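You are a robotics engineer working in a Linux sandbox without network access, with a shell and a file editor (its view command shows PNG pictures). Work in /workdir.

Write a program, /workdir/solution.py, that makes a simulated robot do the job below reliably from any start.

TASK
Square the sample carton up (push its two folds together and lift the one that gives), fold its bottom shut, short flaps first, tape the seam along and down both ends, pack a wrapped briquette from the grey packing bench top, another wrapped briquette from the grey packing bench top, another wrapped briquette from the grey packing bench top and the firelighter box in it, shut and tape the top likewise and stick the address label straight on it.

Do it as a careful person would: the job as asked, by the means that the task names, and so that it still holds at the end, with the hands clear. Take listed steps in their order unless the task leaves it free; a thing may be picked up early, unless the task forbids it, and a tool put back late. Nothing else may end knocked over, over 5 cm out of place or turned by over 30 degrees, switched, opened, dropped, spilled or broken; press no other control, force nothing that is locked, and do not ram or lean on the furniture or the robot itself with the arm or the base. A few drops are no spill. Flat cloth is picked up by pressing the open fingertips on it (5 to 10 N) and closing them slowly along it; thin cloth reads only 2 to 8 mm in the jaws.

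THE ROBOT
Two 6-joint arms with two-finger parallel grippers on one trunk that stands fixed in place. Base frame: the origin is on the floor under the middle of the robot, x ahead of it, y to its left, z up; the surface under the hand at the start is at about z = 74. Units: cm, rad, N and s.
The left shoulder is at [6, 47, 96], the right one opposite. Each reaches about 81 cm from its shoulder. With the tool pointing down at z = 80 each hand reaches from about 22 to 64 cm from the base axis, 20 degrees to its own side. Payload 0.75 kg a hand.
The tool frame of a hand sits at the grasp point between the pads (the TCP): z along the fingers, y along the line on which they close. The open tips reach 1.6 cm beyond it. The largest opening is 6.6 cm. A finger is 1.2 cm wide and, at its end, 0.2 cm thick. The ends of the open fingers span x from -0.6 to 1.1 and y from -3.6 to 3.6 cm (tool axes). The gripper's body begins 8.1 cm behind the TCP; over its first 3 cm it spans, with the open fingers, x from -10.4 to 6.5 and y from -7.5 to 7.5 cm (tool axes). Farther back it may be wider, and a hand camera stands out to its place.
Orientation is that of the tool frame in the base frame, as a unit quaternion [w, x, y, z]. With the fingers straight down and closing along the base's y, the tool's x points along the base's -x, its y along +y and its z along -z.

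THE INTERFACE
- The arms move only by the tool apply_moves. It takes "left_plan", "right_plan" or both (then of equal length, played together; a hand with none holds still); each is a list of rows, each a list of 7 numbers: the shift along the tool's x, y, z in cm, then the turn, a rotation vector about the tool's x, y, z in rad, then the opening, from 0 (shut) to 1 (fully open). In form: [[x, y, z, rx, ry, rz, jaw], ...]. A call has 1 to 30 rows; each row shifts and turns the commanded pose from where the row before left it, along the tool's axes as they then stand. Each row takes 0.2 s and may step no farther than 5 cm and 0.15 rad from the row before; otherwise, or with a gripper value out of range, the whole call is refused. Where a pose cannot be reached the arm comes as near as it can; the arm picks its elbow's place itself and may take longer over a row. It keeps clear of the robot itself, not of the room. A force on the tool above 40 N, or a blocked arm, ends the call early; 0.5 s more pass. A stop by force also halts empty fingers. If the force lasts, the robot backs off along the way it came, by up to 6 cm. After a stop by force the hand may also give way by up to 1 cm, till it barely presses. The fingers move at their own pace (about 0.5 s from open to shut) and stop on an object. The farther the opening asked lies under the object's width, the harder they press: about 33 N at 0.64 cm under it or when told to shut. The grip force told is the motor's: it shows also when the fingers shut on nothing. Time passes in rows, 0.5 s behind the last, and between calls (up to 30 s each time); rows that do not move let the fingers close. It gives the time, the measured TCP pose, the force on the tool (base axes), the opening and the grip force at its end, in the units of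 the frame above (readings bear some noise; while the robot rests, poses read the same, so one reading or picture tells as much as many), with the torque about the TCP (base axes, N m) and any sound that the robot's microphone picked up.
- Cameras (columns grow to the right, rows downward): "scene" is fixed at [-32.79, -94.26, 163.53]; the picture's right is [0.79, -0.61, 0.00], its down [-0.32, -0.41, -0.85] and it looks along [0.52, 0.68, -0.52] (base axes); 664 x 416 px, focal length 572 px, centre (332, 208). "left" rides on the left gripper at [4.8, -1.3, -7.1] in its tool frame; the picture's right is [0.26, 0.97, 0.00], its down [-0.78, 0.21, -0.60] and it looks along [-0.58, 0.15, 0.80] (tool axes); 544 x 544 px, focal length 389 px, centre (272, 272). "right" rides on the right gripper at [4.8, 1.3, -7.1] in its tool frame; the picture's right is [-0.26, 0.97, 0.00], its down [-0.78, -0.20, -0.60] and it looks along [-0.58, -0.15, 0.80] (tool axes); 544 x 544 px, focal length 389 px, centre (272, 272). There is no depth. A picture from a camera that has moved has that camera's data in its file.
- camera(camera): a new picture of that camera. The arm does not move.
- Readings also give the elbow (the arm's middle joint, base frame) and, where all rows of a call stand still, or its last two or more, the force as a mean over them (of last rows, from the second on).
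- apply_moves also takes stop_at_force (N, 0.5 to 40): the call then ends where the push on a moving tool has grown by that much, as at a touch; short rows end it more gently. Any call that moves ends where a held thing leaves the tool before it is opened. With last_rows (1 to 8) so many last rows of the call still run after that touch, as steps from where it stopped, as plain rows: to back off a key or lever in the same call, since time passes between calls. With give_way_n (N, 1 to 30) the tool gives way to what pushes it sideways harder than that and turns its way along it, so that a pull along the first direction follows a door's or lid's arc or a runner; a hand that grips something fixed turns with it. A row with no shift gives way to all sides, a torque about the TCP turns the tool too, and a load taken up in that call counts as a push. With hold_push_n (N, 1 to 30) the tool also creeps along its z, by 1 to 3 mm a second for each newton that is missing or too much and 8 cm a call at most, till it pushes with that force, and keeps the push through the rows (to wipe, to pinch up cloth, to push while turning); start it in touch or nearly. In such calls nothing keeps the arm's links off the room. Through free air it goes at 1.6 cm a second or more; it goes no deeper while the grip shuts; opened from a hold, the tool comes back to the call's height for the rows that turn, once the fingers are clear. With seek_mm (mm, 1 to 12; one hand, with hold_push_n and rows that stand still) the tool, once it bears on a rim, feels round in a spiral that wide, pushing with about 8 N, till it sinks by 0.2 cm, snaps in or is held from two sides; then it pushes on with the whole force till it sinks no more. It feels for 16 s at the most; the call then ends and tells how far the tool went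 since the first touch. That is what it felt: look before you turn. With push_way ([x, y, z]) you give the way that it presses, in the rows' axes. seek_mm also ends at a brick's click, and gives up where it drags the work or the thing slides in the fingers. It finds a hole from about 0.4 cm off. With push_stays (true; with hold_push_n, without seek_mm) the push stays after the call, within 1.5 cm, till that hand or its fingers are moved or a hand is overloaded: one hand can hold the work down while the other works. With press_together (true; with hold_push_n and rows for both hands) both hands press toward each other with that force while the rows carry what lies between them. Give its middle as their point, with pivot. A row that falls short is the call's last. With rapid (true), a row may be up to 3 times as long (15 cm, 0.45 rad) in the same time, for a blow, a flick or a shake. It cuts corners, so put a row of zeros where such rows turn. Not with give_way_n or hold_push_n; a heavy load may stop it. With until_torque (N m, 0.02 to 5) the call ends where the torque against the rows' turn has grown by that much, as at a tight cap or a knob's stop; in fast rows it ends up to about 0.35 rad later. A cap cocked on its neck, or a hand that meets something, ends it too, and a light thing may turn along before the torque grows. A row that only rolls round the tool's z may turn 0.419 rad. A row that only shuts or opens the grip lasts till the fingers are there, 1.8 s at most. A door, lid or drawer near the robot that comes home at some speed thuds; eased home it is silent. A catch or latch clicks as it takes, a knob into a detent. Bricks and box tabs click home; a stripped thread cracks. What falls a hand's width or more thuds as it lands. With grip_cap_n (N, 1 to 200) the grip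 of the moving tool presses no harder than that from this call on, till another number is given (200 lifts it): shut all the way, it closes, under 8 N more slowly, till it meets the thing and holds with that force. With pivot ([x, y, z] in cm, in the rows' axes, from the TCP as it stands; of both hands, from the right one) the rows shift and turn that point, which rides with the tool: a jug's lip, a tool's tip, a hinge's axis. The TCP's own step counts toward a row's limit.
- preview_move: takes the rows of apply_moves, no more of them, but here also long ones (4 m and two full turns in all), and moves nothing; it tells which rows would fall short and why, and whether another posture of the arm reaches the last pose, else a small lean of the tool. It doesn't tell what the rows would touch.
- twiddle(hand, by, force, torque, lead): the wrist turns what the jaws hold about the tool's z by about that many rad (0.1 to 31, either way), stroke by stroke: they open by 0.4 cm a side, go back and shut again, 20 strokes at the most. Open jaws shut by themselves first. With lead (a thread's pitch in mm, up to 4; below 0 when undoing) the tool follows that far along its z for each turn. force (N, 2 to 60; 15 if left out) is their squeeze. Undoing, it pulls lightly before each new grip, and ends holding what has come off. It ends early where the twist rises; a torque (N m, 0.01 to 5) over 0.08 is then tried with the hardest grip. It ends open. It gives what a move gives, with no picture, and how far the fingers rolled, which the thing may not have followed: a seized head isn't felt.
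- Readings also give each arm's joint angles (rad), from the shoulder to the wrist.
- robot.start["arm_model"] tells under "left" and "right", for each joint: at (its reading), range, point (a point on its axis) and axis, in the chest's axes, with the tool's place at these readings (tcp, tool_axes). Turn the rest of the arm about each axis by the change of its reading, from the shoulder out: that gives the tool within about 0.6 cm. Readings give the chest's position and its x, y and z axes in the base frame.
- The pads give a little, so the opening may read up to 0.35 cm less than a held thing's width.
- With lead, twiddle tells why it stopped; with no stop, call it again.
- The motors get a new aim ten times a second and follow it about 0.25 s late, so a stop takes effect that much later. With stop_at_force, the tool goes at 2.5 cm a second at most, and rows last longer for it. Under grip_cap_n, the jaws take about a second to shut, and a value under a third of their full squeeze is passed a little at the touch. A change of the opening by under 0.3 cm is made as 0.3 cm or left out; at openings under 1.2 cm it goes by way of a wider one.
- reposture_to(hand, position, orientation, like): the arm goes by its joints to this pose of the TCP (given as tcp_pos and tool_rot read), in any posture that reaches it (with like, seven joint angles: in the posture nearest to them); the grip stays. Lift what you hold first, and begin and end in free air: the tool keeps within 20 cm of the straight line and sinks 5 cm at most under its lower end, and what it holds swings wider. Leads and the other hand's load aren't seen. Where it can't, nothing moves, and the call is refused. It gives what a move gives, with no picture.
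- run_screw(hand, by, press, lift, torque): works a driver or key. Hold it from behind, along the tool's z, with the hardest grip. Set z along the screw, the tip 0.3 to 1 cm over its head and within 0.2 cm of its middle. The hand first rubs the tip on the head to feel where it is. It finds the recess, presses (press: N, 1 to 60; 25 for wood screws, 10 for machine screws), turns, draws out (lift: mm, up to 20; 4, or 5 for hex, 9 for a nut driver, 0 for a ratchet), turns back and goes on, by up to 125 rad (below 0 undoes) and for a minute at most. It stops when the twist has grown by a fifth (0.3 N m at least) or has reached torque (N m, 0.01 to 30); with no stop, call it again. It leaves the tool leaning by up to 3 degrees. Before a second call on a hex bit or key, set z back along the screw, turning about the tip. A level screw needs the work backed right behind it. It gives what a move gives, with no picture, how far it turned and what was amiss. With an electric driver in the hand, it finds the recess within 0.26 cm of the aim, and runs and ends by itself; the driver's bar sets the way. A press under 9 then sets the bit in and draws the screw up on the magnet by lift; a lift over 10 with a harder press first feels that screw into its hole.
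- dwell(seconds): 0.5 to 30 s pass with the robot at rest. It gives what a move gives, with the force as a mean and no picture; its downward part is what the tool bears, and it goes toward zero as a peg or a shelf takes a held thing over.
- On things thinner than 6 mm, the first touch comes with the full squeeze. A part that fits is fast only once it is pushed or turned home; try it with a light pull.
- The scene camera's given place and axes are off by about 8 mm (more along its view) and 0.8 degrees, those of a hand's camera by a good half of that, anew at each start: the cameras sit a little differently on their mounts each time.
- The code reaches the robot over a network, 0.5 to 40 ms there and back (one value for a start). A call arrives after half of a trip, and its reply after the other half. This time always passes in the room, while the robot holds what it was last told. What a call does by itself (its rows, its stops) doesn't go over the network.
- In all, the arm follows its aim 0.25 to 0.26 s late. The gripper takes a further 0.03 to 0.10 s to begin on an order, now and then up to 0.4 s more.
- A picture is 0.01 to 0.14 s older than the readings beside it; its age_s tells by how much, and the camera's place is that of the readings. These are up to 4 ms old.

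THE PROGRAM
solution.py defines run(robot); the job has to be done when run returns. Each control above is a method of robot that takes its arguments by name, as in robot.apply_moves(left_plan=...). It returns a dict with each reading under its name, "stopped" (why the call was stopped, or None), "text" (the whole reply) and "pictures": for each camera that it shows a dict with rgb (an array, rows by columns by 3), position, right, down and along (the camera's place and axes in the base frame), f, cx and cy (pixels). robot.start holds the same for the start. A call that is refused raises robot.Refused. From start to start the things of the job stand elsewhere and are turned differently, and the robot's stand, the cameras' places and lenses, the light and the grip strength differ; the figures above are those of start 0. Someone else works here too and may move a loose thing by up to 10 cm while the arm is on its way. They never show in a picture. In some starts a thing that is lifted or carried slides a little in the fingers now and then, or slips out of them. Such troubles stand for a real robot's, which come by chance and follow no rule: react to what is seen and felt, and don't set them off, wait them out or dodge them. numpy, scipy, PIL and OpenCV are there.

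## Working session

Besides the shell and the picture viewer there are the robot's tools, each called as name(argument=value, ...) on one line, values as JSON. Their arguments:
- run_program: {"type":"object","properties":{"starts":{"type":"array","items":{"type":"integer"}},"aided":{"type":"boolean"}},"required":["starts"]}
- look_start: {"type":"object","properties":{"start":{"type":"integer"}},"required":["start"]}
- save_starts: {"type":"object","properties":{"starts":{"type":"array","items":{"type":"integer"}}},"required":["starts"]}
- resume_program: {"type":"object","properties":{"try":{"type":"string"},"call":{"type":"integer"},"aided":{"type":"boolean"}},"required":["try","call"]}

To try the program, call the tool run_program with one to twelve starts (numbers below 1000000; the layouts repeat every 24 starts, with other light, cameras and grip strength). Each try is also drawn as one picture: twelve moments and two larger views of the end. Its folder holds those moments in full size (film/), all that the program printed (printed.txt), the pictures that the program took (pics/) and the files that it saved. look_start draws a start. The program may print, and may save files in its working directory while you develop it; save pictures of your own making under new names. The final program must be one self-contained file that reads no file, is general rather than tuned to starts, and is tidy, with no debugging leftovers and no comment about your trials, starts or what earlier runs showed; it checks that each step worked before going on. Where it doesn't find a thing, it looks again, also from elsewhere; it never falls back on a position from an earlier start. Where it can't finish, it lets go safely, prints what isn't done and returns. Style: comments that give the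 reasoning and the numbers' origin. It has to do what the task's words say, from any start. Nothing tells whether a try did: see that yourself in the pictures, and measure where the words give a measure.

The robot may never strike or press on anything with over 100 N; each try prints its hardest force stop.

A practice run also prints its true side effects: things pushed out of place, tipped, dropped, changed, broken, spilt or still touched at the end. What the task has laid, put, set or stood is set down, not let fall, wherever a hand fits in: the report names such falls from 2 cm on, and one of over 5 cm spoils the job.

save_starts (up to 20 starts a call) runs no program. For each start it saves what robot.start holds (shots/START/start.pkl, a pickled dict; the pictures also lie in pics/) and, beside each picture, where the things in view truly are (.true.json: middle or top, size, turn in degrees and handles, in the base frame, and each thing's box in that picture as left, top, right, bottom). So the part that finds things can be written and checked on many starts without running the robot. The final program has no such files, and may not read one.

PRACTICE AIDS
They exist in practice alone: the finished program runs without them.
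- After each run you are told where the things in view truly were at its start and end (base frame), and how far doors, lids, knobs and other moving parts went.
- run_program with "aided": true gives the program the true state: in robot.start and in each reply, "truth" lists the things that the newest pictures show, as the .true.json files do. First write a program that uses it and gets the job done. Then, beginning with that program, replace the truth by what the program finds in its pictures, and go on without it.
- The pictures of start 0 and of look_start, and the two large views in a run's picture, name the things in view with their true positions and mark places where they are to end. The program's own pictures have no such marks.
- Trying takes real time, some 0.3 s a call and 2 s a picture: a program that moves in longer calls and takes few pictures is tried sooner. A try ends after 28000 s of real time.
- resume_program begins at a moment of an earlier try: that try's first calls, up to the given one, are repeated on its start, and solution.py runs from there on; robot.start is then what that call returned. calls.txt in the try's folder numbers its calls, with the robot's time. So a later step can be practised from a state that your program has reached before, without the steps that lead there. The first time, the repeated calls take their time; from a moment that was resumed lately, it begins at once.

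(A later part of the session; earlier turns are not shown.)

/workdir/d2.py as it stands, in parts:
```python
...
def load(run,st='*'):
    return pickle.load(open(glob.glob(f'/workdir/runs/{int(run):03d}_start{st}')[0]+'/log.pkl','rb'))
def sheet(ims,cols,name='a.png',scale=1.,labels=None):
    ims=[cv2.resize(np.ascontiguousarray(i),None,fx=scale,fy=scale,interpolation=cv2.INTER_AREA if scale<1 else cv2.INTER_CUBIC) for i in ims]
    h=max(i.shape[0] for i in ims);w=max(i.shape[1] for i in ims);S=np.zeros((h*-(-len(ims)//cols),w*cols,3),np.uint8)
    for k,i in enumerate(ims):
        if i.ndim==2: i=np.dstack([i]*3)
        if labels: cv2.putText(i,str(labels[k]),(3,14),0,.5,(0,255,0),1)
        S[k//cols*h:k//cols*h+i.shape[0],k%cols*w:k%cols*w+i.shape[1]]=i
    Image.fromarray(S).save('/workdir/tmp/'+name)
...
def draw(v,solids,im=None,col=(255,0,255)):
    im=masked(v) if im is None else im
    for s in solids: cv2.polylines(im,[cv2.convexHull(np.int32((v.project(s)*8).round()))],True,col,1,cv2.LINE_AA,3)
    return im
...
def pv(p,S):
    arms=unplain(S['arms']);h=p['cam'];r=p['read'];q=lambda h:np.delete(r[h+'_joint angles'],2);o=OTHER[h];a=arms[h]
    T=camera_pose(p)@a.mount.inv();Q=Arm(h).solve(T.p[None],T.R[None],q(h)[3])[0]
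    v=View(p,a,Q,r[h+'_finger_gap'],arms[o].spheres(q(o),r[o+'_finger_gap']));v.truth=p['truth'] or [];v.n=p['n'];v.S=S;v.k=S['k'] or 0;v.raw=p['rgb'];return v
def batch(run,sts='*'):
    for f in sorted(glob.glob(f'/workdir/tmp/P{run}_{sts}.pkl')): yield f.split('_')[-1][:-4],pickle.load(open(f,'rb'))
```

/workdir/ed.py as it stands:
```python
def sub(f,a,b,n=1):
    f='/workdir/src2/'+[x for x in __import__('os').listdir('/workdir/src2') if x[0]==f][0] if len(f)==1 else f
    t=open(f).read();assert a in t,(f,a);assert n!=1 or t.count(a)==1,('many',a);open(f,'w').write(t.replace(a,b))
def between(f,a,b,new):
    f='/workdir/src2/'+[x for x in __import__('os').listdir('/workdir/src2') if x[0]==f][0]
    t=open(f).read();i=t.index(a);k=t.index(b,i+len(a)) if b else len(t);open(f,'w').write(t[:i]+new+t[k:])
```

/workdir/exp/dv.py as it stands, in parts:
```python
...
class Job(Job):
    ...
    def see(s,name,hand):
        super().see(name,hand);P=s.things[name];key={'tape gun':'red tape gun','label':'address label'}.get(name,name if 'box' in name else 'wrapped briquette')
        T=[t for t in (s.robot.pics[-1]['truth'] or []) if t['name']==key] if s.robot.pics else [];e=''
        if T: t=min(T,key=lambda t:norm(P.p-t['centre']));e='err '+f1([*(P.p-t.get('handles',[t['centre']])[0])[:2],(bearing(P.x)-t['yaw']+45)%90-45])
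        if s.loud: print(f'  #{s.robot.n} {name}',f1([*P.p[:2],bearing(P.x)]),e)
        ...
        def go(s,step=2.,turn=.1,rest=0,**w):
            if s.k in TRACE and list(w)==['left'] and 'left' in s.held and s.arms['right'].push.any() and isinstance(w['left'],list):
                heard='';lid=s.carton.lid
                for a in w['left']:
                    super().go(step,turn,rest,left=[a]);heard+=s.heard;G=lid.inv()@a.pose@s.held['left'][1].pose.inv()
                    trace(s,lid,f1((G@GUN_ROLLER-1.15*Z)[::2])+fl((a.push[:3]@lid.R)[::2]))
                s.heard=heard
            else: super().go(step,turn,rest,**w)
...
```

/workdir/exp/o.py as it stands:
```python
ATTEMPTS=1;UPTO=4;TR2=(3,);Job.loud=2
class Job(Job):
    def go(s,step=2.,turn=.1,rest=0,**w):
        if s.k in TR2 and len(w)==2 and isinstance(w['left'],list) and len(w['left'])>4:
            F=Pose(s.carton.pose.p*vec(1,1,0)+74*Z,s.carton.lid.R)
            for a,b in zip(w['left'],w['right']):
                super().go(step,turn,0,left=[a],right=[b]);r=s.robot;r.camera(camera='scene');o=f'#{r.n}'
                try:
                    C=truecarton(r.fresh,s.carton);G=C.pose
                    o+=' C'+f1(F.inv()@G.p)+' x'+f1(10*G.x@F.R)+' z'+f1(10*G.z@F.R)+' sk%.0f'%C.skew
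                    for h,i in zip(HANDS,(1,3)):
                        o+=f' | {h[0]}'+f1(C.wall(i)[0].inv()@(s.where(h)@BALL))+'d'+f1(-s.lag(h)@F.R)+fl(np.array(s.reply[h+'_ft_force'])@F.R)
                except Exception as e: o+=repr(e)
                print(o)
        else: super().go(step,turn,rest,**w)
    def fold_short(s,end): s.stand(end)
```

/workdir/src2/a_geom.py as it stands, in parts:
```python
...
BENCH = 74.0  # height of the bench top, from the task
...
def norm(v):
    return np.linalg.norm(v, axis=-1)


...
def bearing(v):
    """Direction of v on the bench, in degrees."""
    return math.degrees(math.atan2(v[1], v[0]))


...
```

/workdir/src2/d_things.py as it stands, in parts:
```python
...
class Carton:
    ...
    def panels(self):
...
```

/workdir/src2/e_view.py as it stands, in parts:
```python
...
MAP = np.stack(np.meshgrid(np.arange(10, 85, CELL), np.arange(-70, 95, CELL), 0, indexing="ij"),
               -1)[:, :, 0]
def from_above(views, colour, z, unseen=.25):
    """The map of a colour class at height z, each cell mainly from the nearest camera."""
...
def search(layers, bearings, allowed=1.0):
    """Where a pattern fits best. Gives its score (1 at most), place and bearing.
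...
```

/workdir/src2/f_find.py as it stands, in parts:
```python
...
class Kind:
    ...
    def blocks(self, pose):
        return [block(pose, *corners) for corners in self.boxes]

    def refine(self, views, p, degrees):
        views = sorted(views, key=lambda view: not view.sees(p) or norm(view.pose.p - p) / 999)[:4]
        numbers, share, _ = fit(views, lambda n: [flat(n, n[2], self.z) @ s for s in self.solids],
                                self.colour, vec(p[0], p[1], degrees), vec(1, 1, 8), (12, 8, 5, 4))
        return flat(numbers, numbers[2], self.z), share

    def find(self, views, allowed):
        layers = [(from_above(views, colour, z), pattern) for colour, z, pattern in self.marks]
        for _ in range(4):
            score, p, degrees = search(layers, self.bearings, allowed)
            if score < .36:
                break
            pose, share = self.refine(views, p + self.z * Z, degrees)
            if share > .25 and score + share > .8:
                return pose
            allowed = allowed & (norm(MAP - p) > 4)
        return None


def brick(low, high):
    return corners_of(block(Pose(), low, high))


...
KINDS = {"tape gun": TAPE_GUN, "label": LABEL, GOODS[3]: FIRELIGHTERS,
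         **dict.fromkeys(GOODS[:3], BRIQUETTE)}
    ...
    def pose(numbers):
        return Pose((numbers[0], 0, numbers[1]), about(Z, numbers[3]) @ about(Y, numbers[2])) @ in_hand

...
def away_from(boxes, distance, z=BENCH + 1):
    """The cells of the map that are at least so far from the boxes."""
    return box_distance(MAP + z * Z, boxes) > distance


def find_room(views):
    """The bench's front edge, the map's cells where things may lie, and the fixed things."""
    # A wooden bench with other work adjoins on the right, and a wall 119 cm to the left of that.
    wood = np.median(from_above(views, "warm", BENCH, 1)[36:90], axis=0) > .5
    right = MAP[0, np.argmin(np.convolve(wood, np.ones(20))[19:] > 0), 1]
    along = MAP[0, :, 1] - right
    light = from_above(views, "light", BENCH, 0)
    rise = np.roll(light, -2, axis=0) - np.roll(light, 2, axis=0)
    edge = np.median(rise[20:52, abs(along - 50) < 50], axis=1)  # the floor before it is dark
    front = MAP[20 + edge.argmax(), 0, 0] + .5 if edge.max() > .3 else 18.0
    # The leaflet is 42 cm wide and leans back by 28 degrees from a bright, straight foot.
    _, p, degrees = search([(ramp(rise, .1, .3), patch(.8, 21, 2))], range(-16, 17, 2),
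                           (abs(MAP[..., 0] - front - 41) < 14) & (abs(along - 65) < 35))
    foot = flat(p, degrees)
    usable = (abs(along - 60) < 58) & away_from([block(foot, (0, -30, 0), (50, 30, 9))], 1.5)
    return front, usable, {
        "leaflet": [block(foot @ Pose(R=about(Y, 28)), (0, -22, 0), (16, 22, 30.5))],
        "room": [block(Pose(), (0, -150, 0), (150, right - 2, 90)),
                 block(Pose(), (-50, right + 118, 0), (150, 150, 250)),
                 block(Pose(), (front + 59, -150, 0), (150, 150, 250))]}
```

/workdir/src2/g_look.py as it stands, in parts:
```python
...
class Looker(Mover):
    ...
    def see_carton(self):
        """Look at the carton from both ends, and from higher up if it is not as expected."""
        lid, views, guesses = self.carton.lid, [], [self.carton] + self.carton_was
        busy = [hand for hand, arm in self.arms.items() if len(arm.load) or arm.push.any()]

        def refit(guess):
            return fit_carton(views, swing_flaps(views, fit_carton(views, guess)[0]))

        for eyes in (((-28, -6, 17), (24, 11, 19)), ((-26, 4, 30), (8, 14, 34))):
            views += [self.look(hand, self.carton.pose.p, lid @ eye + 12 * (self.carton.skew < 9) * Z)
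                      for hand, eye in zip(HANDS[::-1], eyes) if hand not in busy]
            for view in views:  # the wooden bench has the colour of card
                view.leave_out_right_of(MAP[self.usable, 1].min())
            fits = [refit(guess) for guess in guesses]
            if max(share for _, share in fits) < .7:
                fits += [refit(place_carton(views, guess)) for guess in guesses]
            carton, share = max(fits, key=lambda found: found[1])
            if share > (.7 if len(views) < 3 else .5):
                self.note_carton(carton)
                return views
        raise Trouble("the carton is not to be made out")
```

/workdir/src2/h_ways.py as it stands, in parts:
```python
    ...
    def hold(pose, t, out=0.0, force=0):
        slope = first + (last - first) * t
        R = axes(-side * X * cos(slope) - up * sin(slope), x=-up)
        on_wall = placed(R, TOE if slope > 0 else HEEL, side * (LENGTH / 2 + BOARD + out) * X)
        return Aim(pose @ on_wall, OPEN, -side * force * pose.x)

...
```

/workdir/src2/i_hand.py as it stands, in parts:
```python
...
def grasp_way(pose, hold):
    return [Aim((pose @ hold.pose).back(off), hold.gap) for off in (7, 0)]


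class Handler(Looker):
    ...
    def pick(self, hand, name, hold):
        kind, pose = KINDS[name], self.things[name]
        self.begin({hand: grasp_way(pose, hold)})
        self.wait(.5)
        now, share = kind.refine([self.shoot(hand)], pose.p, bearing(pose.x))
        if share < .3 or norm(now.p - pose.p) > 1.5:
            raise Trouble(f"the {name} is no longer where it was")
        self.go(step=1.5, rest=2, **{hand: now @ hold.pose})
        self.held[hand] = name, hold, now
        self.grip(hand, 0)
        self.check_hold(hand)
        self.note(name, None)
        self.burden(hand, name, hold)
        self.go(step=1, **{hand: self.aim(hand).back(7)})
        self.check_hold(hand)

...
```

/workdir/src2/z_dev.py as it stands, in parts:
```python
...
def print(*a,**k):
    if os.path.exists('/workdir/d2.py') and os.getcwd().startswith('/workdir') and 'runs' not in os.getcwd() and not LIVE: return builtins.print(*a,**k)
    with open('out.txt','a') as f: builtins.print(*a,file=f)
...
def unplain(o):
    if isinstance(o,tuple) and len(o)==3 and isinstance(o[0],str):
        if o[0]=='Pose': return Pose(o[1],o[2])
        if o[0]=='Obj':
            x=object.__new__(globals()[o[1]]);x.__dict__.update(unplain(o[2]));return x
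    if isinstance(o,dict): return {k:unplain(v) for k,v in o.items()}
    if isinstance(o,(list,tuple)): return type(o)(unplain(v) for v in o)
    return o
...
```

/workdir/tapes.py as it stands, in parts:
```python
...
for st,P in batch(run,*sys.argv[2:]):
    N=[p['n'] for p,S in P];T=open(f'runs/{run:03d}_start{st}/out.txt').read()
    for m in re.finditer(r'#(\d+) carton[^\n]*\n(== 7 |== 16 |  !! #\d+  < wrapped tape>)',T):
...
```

```bash
cd /workdir && cat ed.py && python3 - <<'E'
from ed import *
sub('g','for eyes in (((-28, -6, 17), (24, 11, 19)), ((-26, 4, 30), (8, 14, 34))):','for enough, *eyes in ((.7, (-28, -6, 17), (24, 11, 19)), (.5, (-26, 4, 30), (8, 14, 34))):')
sub('g','if share > (.7 if len(views) < 3 else .5):','if share > enough:')
E
echo ATTEMPTS=3 > exp/o.py; ./m; ./tr 78; cat d2.py | head -60; cat tmp/ex.py
```

```text
def sub(f,a,b,n=1):
    f='/workdir/src2/'+[x for x in __import__('os').listdir('/workdir/src2') if x[0]==f][0] if len(f)==1 else f
    t=open(f).read();assert a in t,(f,a);assert n!=1 or t.count(a)==1,('many',a);open(f,'w').write(t.replace(a,b))
def between(f,a,b,new):
    f='/workdir/src2/'+[x for x in __import__('os').listdir('/workdir/src2') if x[0]==f][0]
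    t=open(f).read();i=t.index(a);k=t.index(b,i+len(a)) if b else len(t);open(f,'w').write(t[:i]+new+t[k:])
## start72
  NO ROOM turn the carton [(15, 10, 10, 0), (15, -5, 40, 90)]  l/24: r/24: joint1 r2 -1.0; carton r2 s7 0.2;
  NO ROOM turn the carton [(15, 10, 10, 0), (15, -10, 25, 90)]  l/23: r/23: joint1 r2 -0.4; robot r15 s26 -0.3; carton r2 s7 0.6;
  !! #162  < square>
square the carton: the carton does not stay square.
  !! #174  < square go go play>
square the carton: stopped in row 19 (left hand): the arm was blocked (hand on something outside); the commanded pose is now the measured one.
  !! #186  < square go go play>
square the carton: stopped in row 18 (left hand): the arm was blocked (hand on something outside); the commanded pose is now the measured one.
GAVE UP
## start74
END 744 1809.5
## start78
  !! #84  < make_room clear shift pick>
make room: the third briquette is no longer where it was.
  !! #98  < make_room clear shift pick>
END 759 1747.9
## start79
  !! #123  < make_room drag go go play>
make room: stopped in row 9 (left hand): the force on the tool passed its limit at 44 N (the readings are from after the stop); the commanded pose is now the measured one
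  !! #546  < pack shift pick go go play>
pack the firelighter box: stopped in row 7 (right hand): the held thing left the tool; the commanded pose is now the measured one.
  !! #758  < tape put follow begin travel play>
tape the top: stopped in row 27 (left hand): the held thing left the tool; the commanded pose is now the measured one.
END 859 1954.7
## start81
  !! #113  < survey seek>
find the things: the tape gun is not to be seen.
  !! #235  < make_room>
make room: the flat carton does not slide to its place.
  !! #285  < make_room>
  !! #338  < square>
square the carton: the carton does not stay square.
  !! #350  < square go go play>
square the carton: stopped in row 18 (left hand): the arm was blocked (hand on something outside); the commanded pose is now the measured one.
  !! #710  < pack shift put follow begin travel play>
pack the firelighter box: stopped in row 6 (right hand): the held thing left the tool; the commanded pose is now the measured one.
  !! #937  < tape>
tape the top: the tape is not all along the seam and down both ends.
  !! #1005  < tape>
  !! #1073  < tape>
GAVE UP
## start84
  !! #162  < fold_short stand>
fold the bottom's short flaps: the carton does not stand where it was set.
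  !! #182  < fold_short stand>
  !! #202  < fold_short stand>
GAVE UP
## start86
  !! #632  < tack see_carton see_carton>
tack the top shut: the carton is not to be made out.
  !! #689  < tack see_carton see_carton>
  !! #745  < tack see_carton see_carton>
GAVE UP
## start87
  !! #662  < tape>
tape the top: the tape is not all along the seam and down both ends.
END 751 1827.7
## start89
  !! #246  < tack take_gun begin travel play>
tack the bottom shut: stopped in row 4 (left hand): the held thing left the tool; the commanded pose is now the measured one.
END 743 1746.0
## start90
END 712 1661.5
## start93
  !! #483  < pack shift pick check_hold>
pack the firelighter box: the firelighter box is not in the hand.
  !! #501  < pack shift pick>
pack the firelighter box: the firelighter box is no longer where it was.
  !! #726  < tape>
tape the top: the tape is not all along the seam and down both ends.
  !! #781  < tape>
  !! #828  < tape put follow go go play>
tape the top: stopped in row 5 (left hand): the held thing left the tool; the commanded pose is now the measured one.
GAVE UP
## start94
END 704 1691.1
import glob,pickle,sys,json
from PIL import Image,ImageDraw
for _f in sorted(glob.glob('/workdir/src2/*.py'))+['/workdir/exp/dv.py']: exec(compile(open(_f).read(),_f,'exec'))
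def load(run,st='*'):
    return pickle.load(open(glob.glob(f'/workdir/runs/{int(run):03d}_start{st}')[0]+'/log.pkl','rb'))
def sheet(ims,cols,name='a.png',scale=1.,labels=None):
    ims=[cv2.resize(np.ascontiguousarray(i),None,fx=scale,fy=scale,interpolation=cv2.INTER_AREA if scale<1 else cv2.INTER_CUBIC) for i in ims]
    h=max(i.shape[0] for i in ims);w=max(i.shape[1] for i in ims);S=np.zeros((h*-(-len(ims)//cols),w*cols,3),np.uint8)
    for k,i in enumerate(ims):
        if i.ndim==2: i=np.dstack([i]*3)
        if labels: cv2.putText(i,str(labels[k]),(3,14),0,.5,(0,255,0),1)
        S[k//cols*h:k//cols*h+i.shape[0],k%cols*w:k%cols*w+i.shape[1]]=i
    Image.fromarray(S).save('/workdir/tmp/'+name)
class Fake:
    class Refused(Exception): pass
def jobat(run,call,st='*'):
    L=load(run,st);r=Fake();r.start=[x[2] for x in L['log'] if x[0]<=call][-1]
    j=object.__new__(globals().get('Job',Mover));Mover.__init__(j,r);j.__dict__.update(unplain(L['states'][call]));return j
def mkviews(run,st,j=None,sel=None):
    L=load(run,st);V=[]
    arms=j.arms if j else unplain(L['states'][max(L['states'])])['arms']
    for p in L['pics']:
        h=p['cam']
        if h=='scene' or (sel and not sel(p)): continue
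        r=p['read'];q=lambda h:np.delete(r[h+'_joint angles'],2);o=OTHER[h]
        if arms[h].camera is None: arms[h].camera=arms[h].tool(q(h),False).inv()@Pose(p['position'],axes(p['along'],x=p['right']))
        v=View(p,arms[h],q(h),r[h+'_finger_gap'],arms[o].spheres(q(o),r[o+'_finger_gap']));v.truth=p['truth'];v.n=p['n'];v.pic=p;V.append(v)
    return V
def masked(v):
    im=v.rgb.copy();im[cv2.morphologyEx(v.free,cv2.MORPH_GRADIENT,np.ones((3,3)))>0]=(0,255,0);return np.clip(im,0,255).astype(np.uint8)
def prep(V):
    arms=[[v.arm for v in V if v.arm.hand==h][0] for h in HANDS]
    for a in arms:
        a.mount=a.camera;T=np.hstack([v.tones()[:2,v.free>0][:,::50] for v in V[:6] if v.arm is a]);a.cast=np.median(T[:,T[0]<np.median(T[0])],1)
    return arms
def truths(V):
    T={};B={}
    for v in V:
        for t in v.truth or []:
            if t['name']=='wrapped briquette': B[tuple(t['centre'])]=t
            else: T[t['name'].replace('sample carton ','')]=t
    return T,list(B.values())
def draw(v,solids,im=None,col=(255,0,255)):
    im=masked(v) if im is None else im
    for s in solids: cv2.polylines(im,[cv2.convexHull(np.int32((v.project(s)*8).round()))],True,col,1,cv2.LINE_AA,3)
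    return im
def calviews(run,st):
    import os
    f=f'/workdir/tmp/cv{run}_{st}.pkl';V=mkviews(run,st);arms=prep(V)
    for v in V:
        T=Pose(v.pic['position'],axes(v.pic['along'],x=v.pic['right']))@v.arm.mount.inv();v.q=v.arm.solve(T.p[None],T.R[None],v.q[3])[0];v.place()
    if os.path.exists(f):
        A,x=pickle.load(open(f,'rb'))
        for a,b in zip(arms,unplain(A)): a.__dict__.update(b.__dict__)
        for v in V: v.place();v.mask()
    else:
        x=calibrate(arms,V,find_flat_carton(V[:6]))[0];pickle.dump((plain(arms),x),open(f,'wb'))
    T,B=truths(V);C=truecarton(T);F=flat(x[:2],x[2],0)@flat(C.pose.p,bearing(C.pose.x),0).inv()
    return V,T,B,F,x[:3]
def ortho(V,frame,a,b,res=.1):
# extract light-weight views of a batch for offline perception work
exec(open('/workdir/d2.py').read())
import os
run=int(sys.argv[1])
for d in sorted(glob.glob(f'runs/{run:03d}_start*')):
    st=d.split('start')[1];L=load(run,st);out=[]
    for p in L['pics']:
        S=L['states'][p['n']];out.append((p,{k:S.get(k) for k in('arms','things','carton','carton_was','k','held','packed')}))
    pickle.dump(out,open(f'tmp/P{run}_{st}.pkl','wb'))
    ns=[n for n,S in L['states'].items() if S.get('k')==1]
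    if ns:
        n=min(ns);S=dict(L['states'][n]);pickle.dump(([x[2] for x in L['log'] if x[0]<=n][-1],S),open(f'tmp/w{st}.pkl','wb'))
```

```bash
cd /workdir && (bash simall | grep -E "####|FAIL|END|NO ROOM" | paste -sd' ' | sed 's/####/\n/g') 2>&1 | cut -c1-200
```

```text
 start 24 END 554 134.7 
 start 25 END 534 135.8 
 start 26 END 532 136.8 
 start 27 END 538 125.5 
 start 28 END 524 131.8 
 start 53 END 526 122.7 
 start 30 END 533 141.3 
 start 31 END 542 114.9 
 start 56 END 537 124.9 
 start 33 END 522 136.6 
 start 58 END 536 137.0 
 start 59 END 524 125.9 
 start 60 END 547 117.2 
 start 61 END 529 145.7 
 start 39 END 526 127.0 
 start 64 END 536 117.4 
 start 65 END 537 129.4 
 start 67 END 528 130.9 
 start 44 END 539 140.3 
 start 69 END 543 122.7 
 start 70 END 530 127.8 
 start 71 END 536 124.5
```

```bash
cd /workdir && sed -n 60,200p d2.py; head -30 runs/078_start81/out.txt; cat tmp/cv.py; cat show.py
```

```text
def ortho(V,frame,a,b,res=.1):
    us,vs=np.meshgrid(np.arange(-a,a,res),np.arange(b,-b,-res));P=frame@np.stack([us,vs,us*0],-1)
    def q(v):
        u=v.project(P[::10,::10]).astype(np.float32);return cv2.remap(v.free,u,None,cv2.INTER_NEAREST).mean()+unit(v.pose.p-frame.p)[2]*.7
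    v=max(V,key=q);u=v.project(P).astype(np.float32);t=v.tones();t[2]-=np.median(t[2][v.free>0]);t[:2]-=v.arm.cast[:,None,None]
    return cv2.remap(v.rgb,u,None,cv2.INTER_LINEAR).astype(np.uint8),cv2.remap(np.float32(t.transpose(1,2,0).copy()),u,None,cv2.INTER_LINEAR),us,vs
def plan_view(j,extra=(),s=4):
    im=np.full((150*s,80*s,3),255,np.uint8);P=lambda p:np.int32(np.c_[(p[:,0]-10)*s,(95-p[:,1])*s])
    for x in range(20,90,10): cv2.line(im,((x-10)*s,0),((x-10)*s,150*s),(225,)*3);cv2.putText(im,str(x),((x-10)*s,150*s-3),0,.3,(0,0,0))
    for y in range(-50,100,10): cv2.line(im,(0,(95-y)*s),(80*s,(95-y)*s),(225,)*3);cv2.putText(im,str(y),(0,(95-y)*s),0,.3,(0,0,0))
    cv2.line(im,(int((j.front-10)*s),0),(int((j.front-10)*s),150*s),(0,150,0))
    for n,B in list(j.world.items())+[('x',extra)]:
        if n in('bench','robot'): continue
        for b in B: cv2.polylines(im,[cv2.convexHull(P(corners_of(b)))],True,(200,120,0) if n=='carton' else (255,0,255) if n=='x' else (0,0,0))
    return im
def pv(p,S):
    arms=unplain(S['arms']);h=p['cam'];r=p['read'];q=lambda h:np.delete(r[h+'_joint angles'],2);o=OTHER[h];a=arms[h]
    T=camera_pose(p)@a.mount.inv();Q=Arm(h).solve(T.p[None],T.R[None],q(h)[3])[0]
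    v=View(p,a,Q,r[h+'_finger_gap'],arms[o].spheres(q(o),r[o+'_finger_gap']));v.truth=p['truth'] or [];v.n=p['n'];v.S=S;v.k=S['k'] or 0;v.raw=p['rgb'];return v
def batch(run,sts='*'):
    for f in sorted(glob.glob(f'/workdir/tmp/P{run}_{sts}.pkl')): yield f.split('_')[-1][:-4],pickle.load(open(f,'rb'))
== 0 find the things @0 t=0.0
  !! #113  < wrapped survey seek>
Trying to find the things: the tape gun is not to be seen.
#114 reposture left [0.   0.01 0.   0.01 0.   0.   0.  ]
#115 reposture right [ 0.    0.01  0.    0.01 -0.   -0.    0.  ]
#117 reposture left [0.   0.01 0.   0.01 0.   0.   0.  ]
#118 reposture right [ 0.    0.01  0.    0.01 -0.   -0.    0.  ]
== 1 make room @186 t=307.5
  #193 carton [28.7 25.7 109.7] 2 [0 0 0 0] sh 0.85 err [-0.5 0.4 -0.1 0.5] true 2 [0 0 0 nan]
  #201 carton [28.8 25.7 109.6] 2 [0 0 0 0] sh 0.84 err [-0.5 0.4 -0.1 0.4] true 2 [0 0 0 nan]
  #209 carton [28.8 25.7 109.7] 2 [0 0 0 0] sh 0.84 err [-0.5 0.4 -0.1 0.4] true 2 [0 0 0 nan]
  #217 carton [28.7 25.7 109.7] 2 [0 0 0 0] sh 0.83 err [-0.5 0.4 -0.1 0.4] true 2 [0 0 0 nan]
  #225 carton [28.8 25.8 109.7] 2 [0 0 0 0] sh 0.84 err [-0.6 0.4 -0.1 0.4] true 2 [0 0 0 nan]
  #233 carton [28.8 25.8 109.7] 2 [0 0 0 0] sh 0.85 err [-0.5 0.4 -0.1 0.5] true 2 [0 0 0 nan]
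  !! #235  < wrapped make_room>
Trying to make room: the flat carton does not slide to its place.
#236 reposture left [ 0.    0.01  0.    0.   -0.    0.    0.  ]
#237 reposture right [ 0.    0.02  0.    0.01 -0.   -0.    0.  ]
  #243 carton [28.8 25.8 109.7] 2 [0 0 0 0] sh 0.81 err [-0.6 0.4 -0.1 0.5] true 2 [0 0 0 nan]
  #251 carton [28.8 25.8 109.6] 2 [0 0 0 0] sh 0.82 err [-0.5 0.4 -0.1 0.5] true 2 [0 0 0 nan]
  #259 carton [28.8 25.9 109.6] 2 [0 0 0 0] sh 0.84 err [-0.5 0.4 -0.1 0.3] true 2 [0 0 0 nan]
  #267 carton [28.8 25.9 109.7] 2 [0 0 0 0] sh 0.84 err [-0.5 0.4 -0.1 0.4] true 2 [0 0 0 nan]
  #275 carton [28.9 25.9 109.6] 2 [0 0 0 0] sh 0.84 err [-0.6 0.4 -0.1 0.4] true 2 [0 0 0 nan]
  #283 carton [28.9 25.9 109.7] 2 [0 0 0 0] sh 0.84 err [-0.5 0.4 -0.1 0.5] true 2 [0 0 0 nan]
  !! #285  < wrapped make_room>
Trying to make room: the flat carton does not slide to its place.
#286 reposture left [ 0.    0.01  0.    0.   -0.    0.    0.  ]
#287 reposture right [ 0.    0.02  0.    0.01 -0.   -0.    0.  ]
  #293 carton [28.9 25.9 109.6] 2 [0 0 0 0] sh 0.83 err [-0.6 0.4 -0.1 0.4] true 2 [0 0 0 nan]
  #301 carton [28.9 25.9 109.7] 2 [0 0 0 0] sh 0.84 err [-0.5 0.4 -0.1 0.4] true 2 [0 0 0 nan]
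exec(open('/workdir/d2.py').read())
# cv.py run:start call : the views of one see_carton with the estimate drawn
a=sys.argv[1].split(':');(st,P),=batch(int(a[0]),a[1]);ims=[]
for n in map(int,sys.argv[2:]):
    k=[p['n'] for p,S in P].index(n);C=unplain(P[min(k+1,len(P)-1)][1]['carton'])
    for p,S in P[k-1:k+1]: v=pv(p,S);ims.append(draw(v,[corners_of(b) for b in C.panels()],v.raw.copy()))
sheet(ims,2 if len(ims)<3 else 4,scale=1 if len(ims)<3 else .7)
import sys
from dev import *
# show.py run[:start] cam cols scale [call numbers]
a=sys.argv[1].split(':');L=load(int(a[0]),'start'+a[1] if len(a)>1 else '');cams=sys.argv[2];crop=None;sel=sys.argv[5:]
if sel and sel[0].startswith('c='): crop=list(map(int,sel[0][2:].split(',')));sel=sel[1:]
def ok(n): return not sel or any((int(s.split('-')[0])<=n<=int(s.split('-')[-1])) for s in sel)
P=[p for p in L['pics'] if p['cam'][0] in cams and ok(p['n'])]
sheet([p['rgb'] if not crop else p['rgb'][crop[1]:crop[3],crop[0]:crop[2]] for p in P],int(sys.argv[3]),'a.png',float(sys.argv[4]),['%d%s'%(p['n'],p['cam'][0]) for p in P])
```

```bash
cd /workdir && cat > tmp/g81.py <<'E'
exec(open('/workdir/d2.py').read())
(st,P),=batch(78,'81')
V=[pv(p,S) for p,S in P if p['n']<=113 and p['cam']!='scene']
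print([ (v.n,v.arm.hand[0]) for v in V])
L=load(78,81);S=unplain(L['states'][113]);S2=unplain(L['states'][190])
print(S['front'],S2['front'],S['usable'].sum(),S2['usable'].sum())
for s in (S,S2):
    print(MAP[s['usable']].min(0),MAP[s['usable']].max(0),{k:(v.p.round(1),round(bearing(v.x))) for k,v in s['things'].items()})
    print([ (b[0].p.round(1),b[1]) for b in s['world']['room']+s['world']['leaflet']])
sheet([v.raw for v in V[:6]],3,scale=.6,labels=[v.n for v in V[:6]])
E
./py tmp/g81.py
```

```text
[(6, 'l'), (9, 'l'), (12, 'l'), (16, 'r'), (19, 'r'), (22, 'r'), (26, 'r'), (29, 'r'), (33, 'r'), (36, 'r'), (39, 'r'), (43, 'r'), (46, 'r'), (50, 'l'), (53, 'l'), (57, 'l'), (60, 'l'), (65, 'l'), (68, 'l'), (72, 'l'), (76, 'l'), (79, 'l'), (82, 'l'), (86, 'r'), (89, 'r'), (92, 'r'), (96, 'l'), (100, 'l'), (103, 'l'), (107, 'r'), (110, 'r'), (113, 'r')]
18.0 18.0 29236 27910
[ 10.  -67.5   0. ] [84.5 47.5  0. ] {'label': (array([45.4,  4.1, 81.5]), 20), 'first briquette': (array([ 28.1, -12.3,  75.9]), 0), 'second briquette': (array([ 28. , -22.9,  75.9]), 49), 'third briquette': (array([33.9,  0.9, 75.9]), 63)}
[(array([  75., -111.,   45.]), array([75., 39., 45.])), (array([ 50.,  99., 125.]), array([100.,  51., 125.])), (array([113.5,   0. , 125. ]), array([ 36.5, 150. , 125. ])), (array([73.7, 29. , 83.7]), array([ 8.  , 22.  , 15.25]))]
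[ 10.  -31.5   0. ] [84.5 83.5  0. ] {'tape gun': (array([25.7, 64.9, 76.9]), -8), 'label': (array([45.4,  4.3, 81.5]), 20), 'firelighter box': (array([ 51.4, -10.4,  75.5]), 107), 'first briquette': (array([ 28. , -12.2,  75.9]), 1), 'second briquette': (array([ 28. , -22.8,  75.9]), 49), 'third briquette': (array([33.7,  0.8, 75.9]), 63)}
[(array([ 75., -93.,  45.]), array([75., 57., 45.])), (array([ 50., 117., 125.]), array([100.,  33., 125.])), (array([113.5,   0. , 125. ]), array([ 36.5, 150. , 125. ])), (array([73.7, 39.5, 83.7]), array([ 8.  , 22.  , 15.25]))]
```

View /workdir/tmp/a.png

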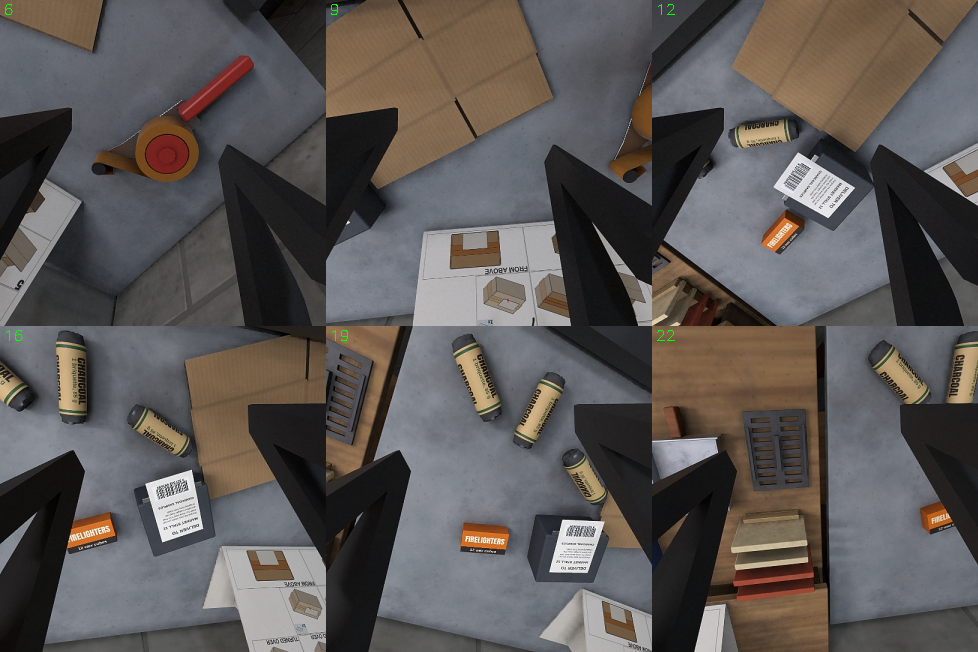

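```bash
cd /workdir && python3 - <<'E'
from ed import *
sub('f','''    wood = np.median(from_above(views, "warm", BENCH, 1)[36:90], axis=0) > .5
    right = MAP[0, np.argmin(np.convolve(wood, np.ones(20))[19:] > 0), 1]
''','''    wood = np.median(from_above(views, "warm", BENCH, 1)[36:90], axis=0)
    right = MAP[0, max(range(20, 130), key=lambda k: wood[k - 8:k].mean() - wood[k:k + 30].mean()), 1]
''')
E
cat > tmp/edge.py <<'E'
exec(open('/workdir/d2.py').read())
for run in (77,78):
  for st,P in batch(run):
    L=[(p,S) for p,S in P if p['cam']!='scene']
    k=[i for i,(p,S) in enumerate(L) if S['carton'] is not None][0]
    V=[pv(p,L[k][1]) for p,S in L[:k]]
    wood = np.median(from_above(V, "warm", BENCH, 1)[36:90], axis=0)
    old=MAP[0, np.argmin(np.convolve(wood>.5, np.ones(20))[19:] > 0), 1]
    sc=np.array([wood[k - 8:k].mean() - wood[k:k + 30].mean() for k in range(20,130)]);b=sc.argmax();s2=sc.copy();s2[max(b-10,0):b+10]=-1
    print(st,old,MAP[0,20+b,1],'%.2f %.2f'%(sc.max(),s2.max()),''.join(str(min(int(w*10),9)) for w in wood[:140:2]))
E
./py tmp/edge.py
```

```text
53 -44.5 -44.5 0.97 0.37 9999999999992999129992999900000000000000000000000030000000000000000000
56 -44.0 -44.0 0.99 0.36 7899999999991198519993999900000000000000000000000000000000000000000000
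58 -49.0 -49.0 1.00 0.32 7799999439963999699990000000000000000000022200000000000000000000002999
59 -40.5 -40.5 0.74 0.58 9999999999999999999993199919993000000000000000000000000000000000000000
60 -44.0 -44.0 0.89 0.53 9999999999999999928991099900000000000000000000000000000000000000000000
61 -44.5 -44.5 0.99 0.62 9999999999999999999999999900000000000000000000022000000000000000000000
64 -40.5 -39.5 0.81 0.55 9999999999999999999999399939993000000000000000000100000000000000000000
65 -44.5 -44.5 0.94 0.68 9999999999999999999994999900000000000000000000000028700000000000000000
67 -44.5 -44.5 0.93 0.68 9999999999999999999993999900000000000000000000000000000000000000000568
69 -25.0 -25.5 0.97 0.60 9999999999999999999999999999999999999999999993000000000000000000000000
70 -34.5 -34.0 0.93 0.44 9999999999999990039999449963999599990000000000000000000000000000000000
71 -40.5 -39.5 0.73 0.40 0000379999999999918990099919993000000000000000000000000000000000000000
72 -25.0 -25.0 0.98 0.62 9999999999999999999999999999999999999999999994000000000000000000000000
74 -44.0 -44.0 0.98 0.44 1577899999996399826894999900000000000000073230000000000000000000000000
78 -54.0 -54.5 0.98 0.61 9999999999999999000000000000000000000000000000000000000000000000000079
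79 -25.0 -25.0 0.99 0.62 9999999999999999999999999999999999999999999992000000000000000000000000
81 -70.0 -34.0 0.84 0.35 0000010000015999999999809990899339990000000000000000000000000000000000
84 -44.0 -44.0 0.88 0.73 9999999999999999999991099900000000000000000000000000000000000000000000
86 -44.0 -44.0 0.94 0.35 7887788999996098607991499900000000000000000000000000000000000000000000
87 -34.5 -34.5 0.88 0.36 0799900003677666679999369933999499950000000000000000000000000000000000
89 -44.5 -44.5 0.91 0.40 9999999999993899118990999900000000000000000000000027600000000000000000
90 -49.5 -49.5 0.92 0.34 8899999289911879999990000000000000000000005720000000000000000000009999
93 -25.0 -25.5 0.96 0.60 9999999999999999999999999999999999999999999993000000000000000000000000
94 -34.5 -34.5 0.93 0.36 9999999999999999729999439973999499990000000000000000000000000000000000
```

```bash
cd /workdir && sed -n 1,22p runs/078_start78/out.txt | cut -c1-160; grep -n -B6 -A22 '#483' runs/078_start93/out.txt | cut -c1-160 | head -50
```

```text
== 0 find the things @0 t=0.0
== 1 make room @71 t=125.1
  #78 carton [32.0 13.8 126.8] 2 [0 0 0 0] sh 0.91 err [-0.2 -0.1 -0.1 0.2] true 2 [nan 0 0 -0]
  #81 third briquette [25.4 -7.1 157.3] err [-1.3 0.4 0.3]
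  !! #84  < wrapped make_room clear shift pick>
Trying to make room: the third briquette is no longer where it was.
#85 reposture left [0.   0.01 0.   0.01 0.   0.   0.  ]
#86 reposture right [ 0.    0.02  0.    0.01 -0.   -0.    0.  ]
  #92 carton [32.0 13.7 126.7] 2 [0 0 0 0] sh 0.89 err [-0.2 -0.1 -0.1 0.1] true 2 [nan 0 nan nan]
  #95 third briquette [25.4 -7.1 156.7] err [-1.3 0.4 -0.3]
  !! #98  < wrapped make_room clear shift pick>
Trying to make room: the third briquette is no longer where it was.
#99 reposture left [0.   0.01 0.   0.01 0.   0.   0.  ]
#100 reposture right [ 0.    0.02  0.    0.01 -0.   -0.    0.  ]
  #106 carton [32.0 13.8 126.7] 2 [0 0 0 0] sh 0.91 err [-0.2 -0.1 -0.1 0.1] true 2 [nan 0 nan nan]
  #109 third briquette [26.5 -7.6 157.3] err [-0.2 -0.1 0.3]
  #129 carton [34.8 11.6 82.2] 2 [0 0 0 0] sh 0.93 err [-0.2 -0.1 -0.1 -0.0] true 2 [-0 0 0 -0]
== 2 square the carton @129 t=231.6
  #135 carton [34.8 11.6 82.2] 2 [0 0 0 0] sh 0.92 err [-0.2 -0.1 -0.1 0.0] true 2 [nan nan 0 -0]
  #148 carton [36.2 10.5 84.3] 87 [0 0 0 0] sh 0.85 err [-0.2 -0.1 -0.1 -0.0] true 87 [-0 0 0 0]
== 3 fold the bottom's short flaps @148 t=274.6
  #154 carton [36.3 10.5 84.3] 87 [0 0 0 0] sh 0.83 err [-0.2 -0.1 -0.1 0.0] true 87 [nan 0 0 0]
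63-  #439 carton [35.0 21.3 67.9] 88 [-46 5 4 -1] sh 0.71 err [0.0 -0.1 0.0 0.5] true 88 [-43 0 1 -1]
64-  #442 first briquette [40.7 -13.9 167.5] err [0.2 -0.0 0.5]
65-  #457 first briquette [32.5 0.6 149.9] err [0.2 0.1 0.9]
66-== 11 pack the firelighter box @468 t=1022.1
67-  #474 carton [35.3 22.2 68.2] 88 [-46 5 4 -1] sh 0.75 err [0.0 -0.0 0.0 0.5] true 88 [-43 0 1 -1]
68-  #477 firelighter box [48.9 -3.6 -15.1] err [0.2 -0.2 -0.1]
69:  !! #483  < wrapped pack shift pick check_hold>
70-Trying to pack the firelighter box: the firelighter box is not in the hand.
71-#484 reposture left [0.   0.02 0.   0.01 0.   0.   0.  ]
72-#485 reposture right [0.   0.01 0.   0.01 0.   0.   0.  ]
73-  #494 carton [35.4 22.2 68.1] 88 [-46 5 4 -1] sh 0.74 err [0.0 -0.0 0.0 0.4] true 88 [-43 0 1 -1]
74-  #497 firelighter box [52.5 2.9 164.0] err [-0.1 -1.1 0.0]
75-  !! #501  < wrapped pack shift pick>
76-Trying to pack the firelighter box: the firelighter box is no longer where it was.
77-#502 reposture left [0.   0.02 0.   0.01 0.   0.   0.  ]
78-#503 reposture right [0.   0.01 0.   0.01 0.   0.   0.  ]
79-  #510 carton [35.4 22.2 68.1] 88 [-46 5 3 -1] sh 0.73 err [0.0 0.0 0.0 0.4] true 88 [-43 0 1 -1]
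80-  #513 firelighter box [52.7 4.1 -16.3] err [0.1 0.1 -0.3]
81-  #527 firelighter box [32.3 0.4 -30.1] err [0.2 0.0 -0.1]
82-== 12 fold the top's short flaps @537 t=1156.2
83-  #543 carton [35.3 22.3 67.9] 88 [-46 6 2 -1] sh 0.75 err [0.0 0.0 0.0 0.4] true 88 [-43 0 -0 -1]
84-  #553 carton [35.4 22.3 67.5] 88 [-46 58 2 53] sh 0.78 err [0.0 -0.0 0.0 0.7] true 88 [-43 56 -0 50]
85-== 13 fold the top's long flaps @564 t=1308.2
86-  #571 carton [35.4 22.4 67.7] 88 [-46 85 2 86] sh 0.70 err [0.0 -0.0 0.0 0.5] true 88 [-43 82 -0 85]
87-  #604 carton [35.2 22.5 68.9] 88 [52 86 4 88] sh 0.74 err [0.1 0.1 0.0 0.4] true 90 [53 87 1 87]
88-  #636 carton [34.4 22.6 66.4] 88 [52 86 54 88] sh 0.76 err [0.1 0.1 0.0 0.0] true 90 [52 87 53 87]
89-== 14 tack the top shut @636 t=1464.3
90-  #648 carton [34.4 22.6 66.4] 88 [52 87 54 89] sh 0.76 err [0.1 0.0 0.0 0.0] true 90 [52 87 53 87]
91-  #651 tape gun [44.5 68.4 -4.7] err [-0.2 0.1 0.3]
```

```bash
cd /workdir && python3 - <<'E'
from ed import *
sub('f','wood[k - 8:k].mean() - wood[k:k + 30].mean()','2 * wood[k - 8:k].sum() - wood[k:k + 30].sum()')
E
cat > tmp/pk.py <<'E'
exec(open('/workdir/d2.py').read())
ims=[]
for a in sys.argv[1:]:
    run,st,n,name=a.split(':');name=[k for k in KINDS if k.startswith(name)][0]
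    (st,P),=batch(int(run),st);k=[p['n'] for p,S in P].index(int(n));pose=unplain(P[k][1]['things'])[name];K=KINDS[name]
    for p,S in P[k-1:k+1]:
        v=pv(p,S);now,sh=K.refine([v],pose.p,bearing(pose.x));print(a,v.n,now.p-pose.p,sh)
        ims.append(draw(v,[now@s for s in K.solids],draw(v,[pose@s for s in K.solids],v.raw.copy()),(0,255,255)))
sheet(ims,2,scale=.9)
E
./py tmp/pk.py 78:78:84:third 78:93:501:fire
```

```text
78:78:84:third 81 [-0.01  0.01  0.  ] 0.5689655172413793
78:78:84:third 84 [ 1.51 -0.61  0.  ] 0.6883116883116883
78:93:501:fire 497 [0.32 1.11 0.  ] 0.45454545454545453
78:93:501:fire 501 [0.15 0.31 0.  ] 0.25
```

View /workdir/tmp/a.png

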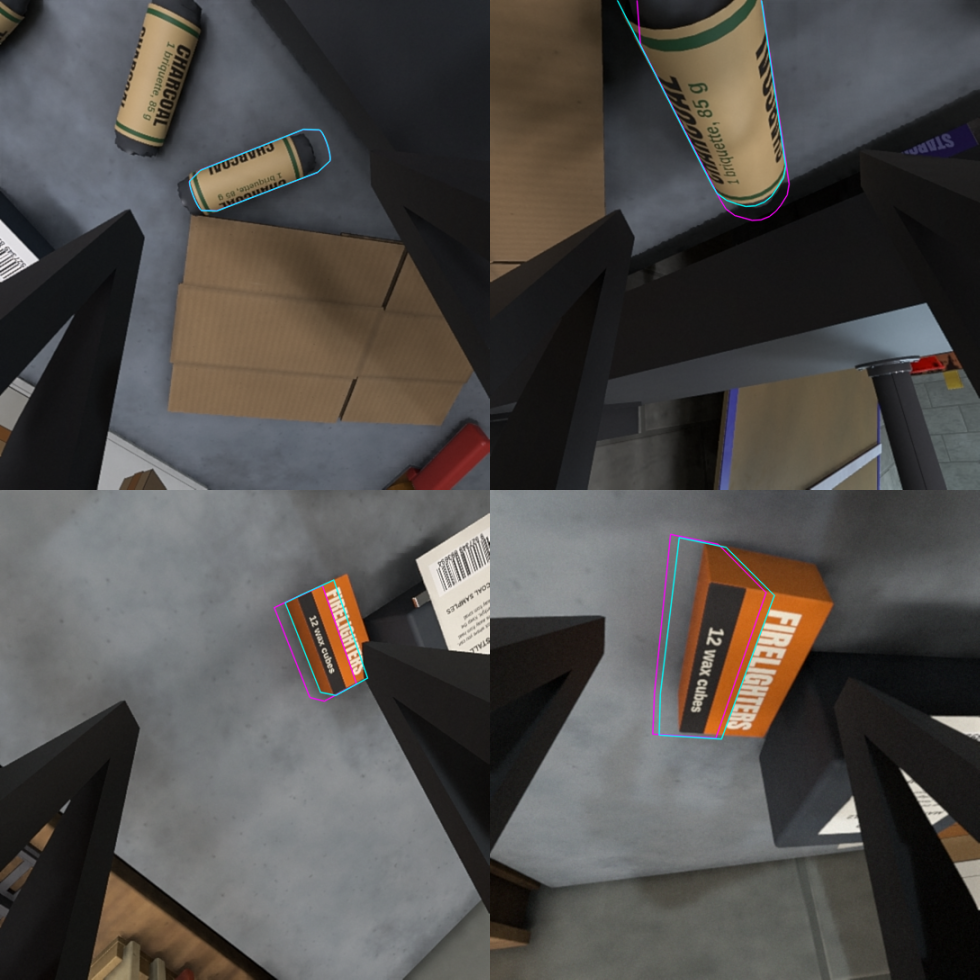

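```bash
cd /workdir && python3 - <<'E'
from ed import *
between('f','    def find(self, views, allowed):','\n\ndef brick','''    def find(self, views, allowed):
        layers = [(from_above(views, colour, z), pattern) for colour, z, pattern in self.marks]

        def best(bearings):
            score, p, degrees = search(layers, bearings, allowed)
            pose, share = self.refine(views, p + self.z * Z, degrees)
            return score + share * (score > .36 and share > .25), p, pose

        for _ in range(4):  # the search alone may take a thing the wrong way round
            merit, p, pose = max(map(best, np.array_split(self.bearings, 2)), key=lambda found: found[0])
            if merit > .8:
                return pose
            allowed = allowed & (norm(MAP - p) > 4)
        return None
''')
sub('i','norm(now.p - pose.p) > 1.5:','norm(now.p - pose.p) > 2.2:')
sub('i','self.go(step=1.5, rest=2, **{hand: now @ hold.pose})','self.go(step=1.5, rest=2, **{hand: grasp_way(now, hold)})')
E
cat > tmp/seeall.py <<'E'
exec(open('/workdir/d2.py').read())
import re
for run in map(int,sys.argv[1:]):
  for st,P in batch(run):
    T=open(f'runs/{run:03d}_start{st}/out.txt').read();o=[]
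    for n,name in re.findall(r'#(\d+) (\w+ briquette|firelighter box|tape gun|label) \[',T):
        p,S=[x for x in P if x[0]['n']==int(n)][0];v=pv(p,S);th=unplain(S['things'])
        if name not in th: continue
        boxes=unplain(S['carton']).panels()+[b for k,q in th.items() if k!=name for b in KINDS[k].blocks(q)]
        q=KINDS[name].find([v],away_from(boxes,1.5)&(norm((MAP-th[name].p)[...,:2])<13))
        key={'tape gun':'red tape gun','label':'address label'}.get(name,name if 'box' in name else 'wrapped briquette');TT=[t for t in v.truth if t['name']==key]
        if q is None: o.append(f'{n}{name[:4]}:NONE');continue
        if not TT: continue
        t=min(TT,key=lambda t:norm(q.p-t['centre']));e=norm((q.p-t.get('handles',[t['centre']])[0])[:2])
        if e>.8:o.append(f'{n}{name[:4]}:{e:.1f}')
    print(st,*o,end='; ')
E
time ./py tmp/seeall.py 77 78
```

```text
53 348thir:0.9 402firs:1.0; 56 500fire:0.8; 58 408seco:1.0; 59 450fire:1.2 466fire:1.2; 60 493seco:0.9; 61; 64 354seco:1.5 388firs:0.9; 65; 67 464firs:1.5 574fire:0.8 593fire:1.0; 69; 70; 71; 72 80seco:1.5; 74 238tape:0.9 361seco:1.7 409firs:1.7 492fire:0.8 641tape:0.8; 78 81thir:1.4 95thir:1.4 462thir:1.1; 79; 81 478tape:0.8 854tape:0.8 954tape:0.9 1022tape:0.8; 84; 86 430thir:1.1; 87; 89 404thir:1.4; 90 352firs:1.1; 93 411seco:0.8; 94 229tape:1.0 389thir:0.8 455fire:0.8 588tape:0.9; 
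real	1m7.990s
user	1m6.302s
sys	0m0.825s
```

```bash
cd /workdir && for d in runs/07[5-8]_*; do echo -n "${d#runs/}: "; grep -oP 'tape gun \[\K[^\]]*' $d/out.txt | paste -sd'|'; done; ls runs/078_start93; cat runs/078_start93/printed.txt | head; cat tr
```

```text
075_start27: 
076_start27: 
077_start53: 36.4 48.7 23.6
077_start56: 27.9 45.9 18.2
077_start58: 26.5 43.5 10.5|26.4 43.6 10.1
077_start59: 27.7 53.5 9.8
077_start60: 31.4 46.7 22.6|31.9 46.9 22.9
077_start61: 27.1 48.7 9.9|27.7 48.4 13.9
077_start64: 33.4 57.5 7.7
077_start65: 
077_start67: 35.2 53.3 -8.9|35.0 52.9 -8.7
077_start69: 
077_start70: 26.4 58.4 10.0|26.4 58.1 9.5|26.3 58.3 9.1
077_start71: 26.9 53.3 9.8
078_start72: 
078_start74: 37.0 49.0 31.9|37.6 49.4 31.5
078_start78: 33.1 39.8 21.5|33.0 40.0 21.3
078_start79: 44.7 70.4 8.8|45.0 70.0 9.8|46.0 62.2 29.3
078_start81: 25.7 65.0 -8.4|26.1 64.7 -8.2|26.0 64.8 -7.8|25.4 64.9 -8.2
078_start84: 
078_start86: 26.7 48.8 10.1|27.0 48.4 14.0|26.7 48.3 13.6|26.6 48.3 13.9
078_start87: 27.7 58.4 9.8|27.5 58.4 9.0|27.7 58.3 9.4
078_start89: 31.1 47.3 10.5|31.1 55.2 10.0|32.9 51.4 11.5|31.9 47.6 9.8
078_start90: 26.9 43.4 10.1|26.7 43.4 9.8
078_start93: 44.6 68.6 -5.3|44.5 68.4 -4.7|44.5 68.4 -5.3|45.0 68.2 -4.7
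078_start94: 26.0 58.4 10.1|26.0 58.2 10.5
calls.txt
film
film.png
log.pkl
out.txt
pics
printed.txt
solution.py
#!/bin/bash
# troubles of a batch
for d in /workdir/runs/$(printf %03d $1)_start${2:-*}; do echo "## ${d##*_}"; grep -E "Trying|!!|NO ROOM|GAVE|END|Error|TILT|Not done|LOST" $d/out.txt | sed 's/ wrapped//; s/Trying to //; s/choose choose//' | cut -c1-170 | awk '!s[$0]++'; donegrep: runs/075_start27/out.txt: No such file or directory
grep: runs/076_start27/out.txt: No such file or directory
```

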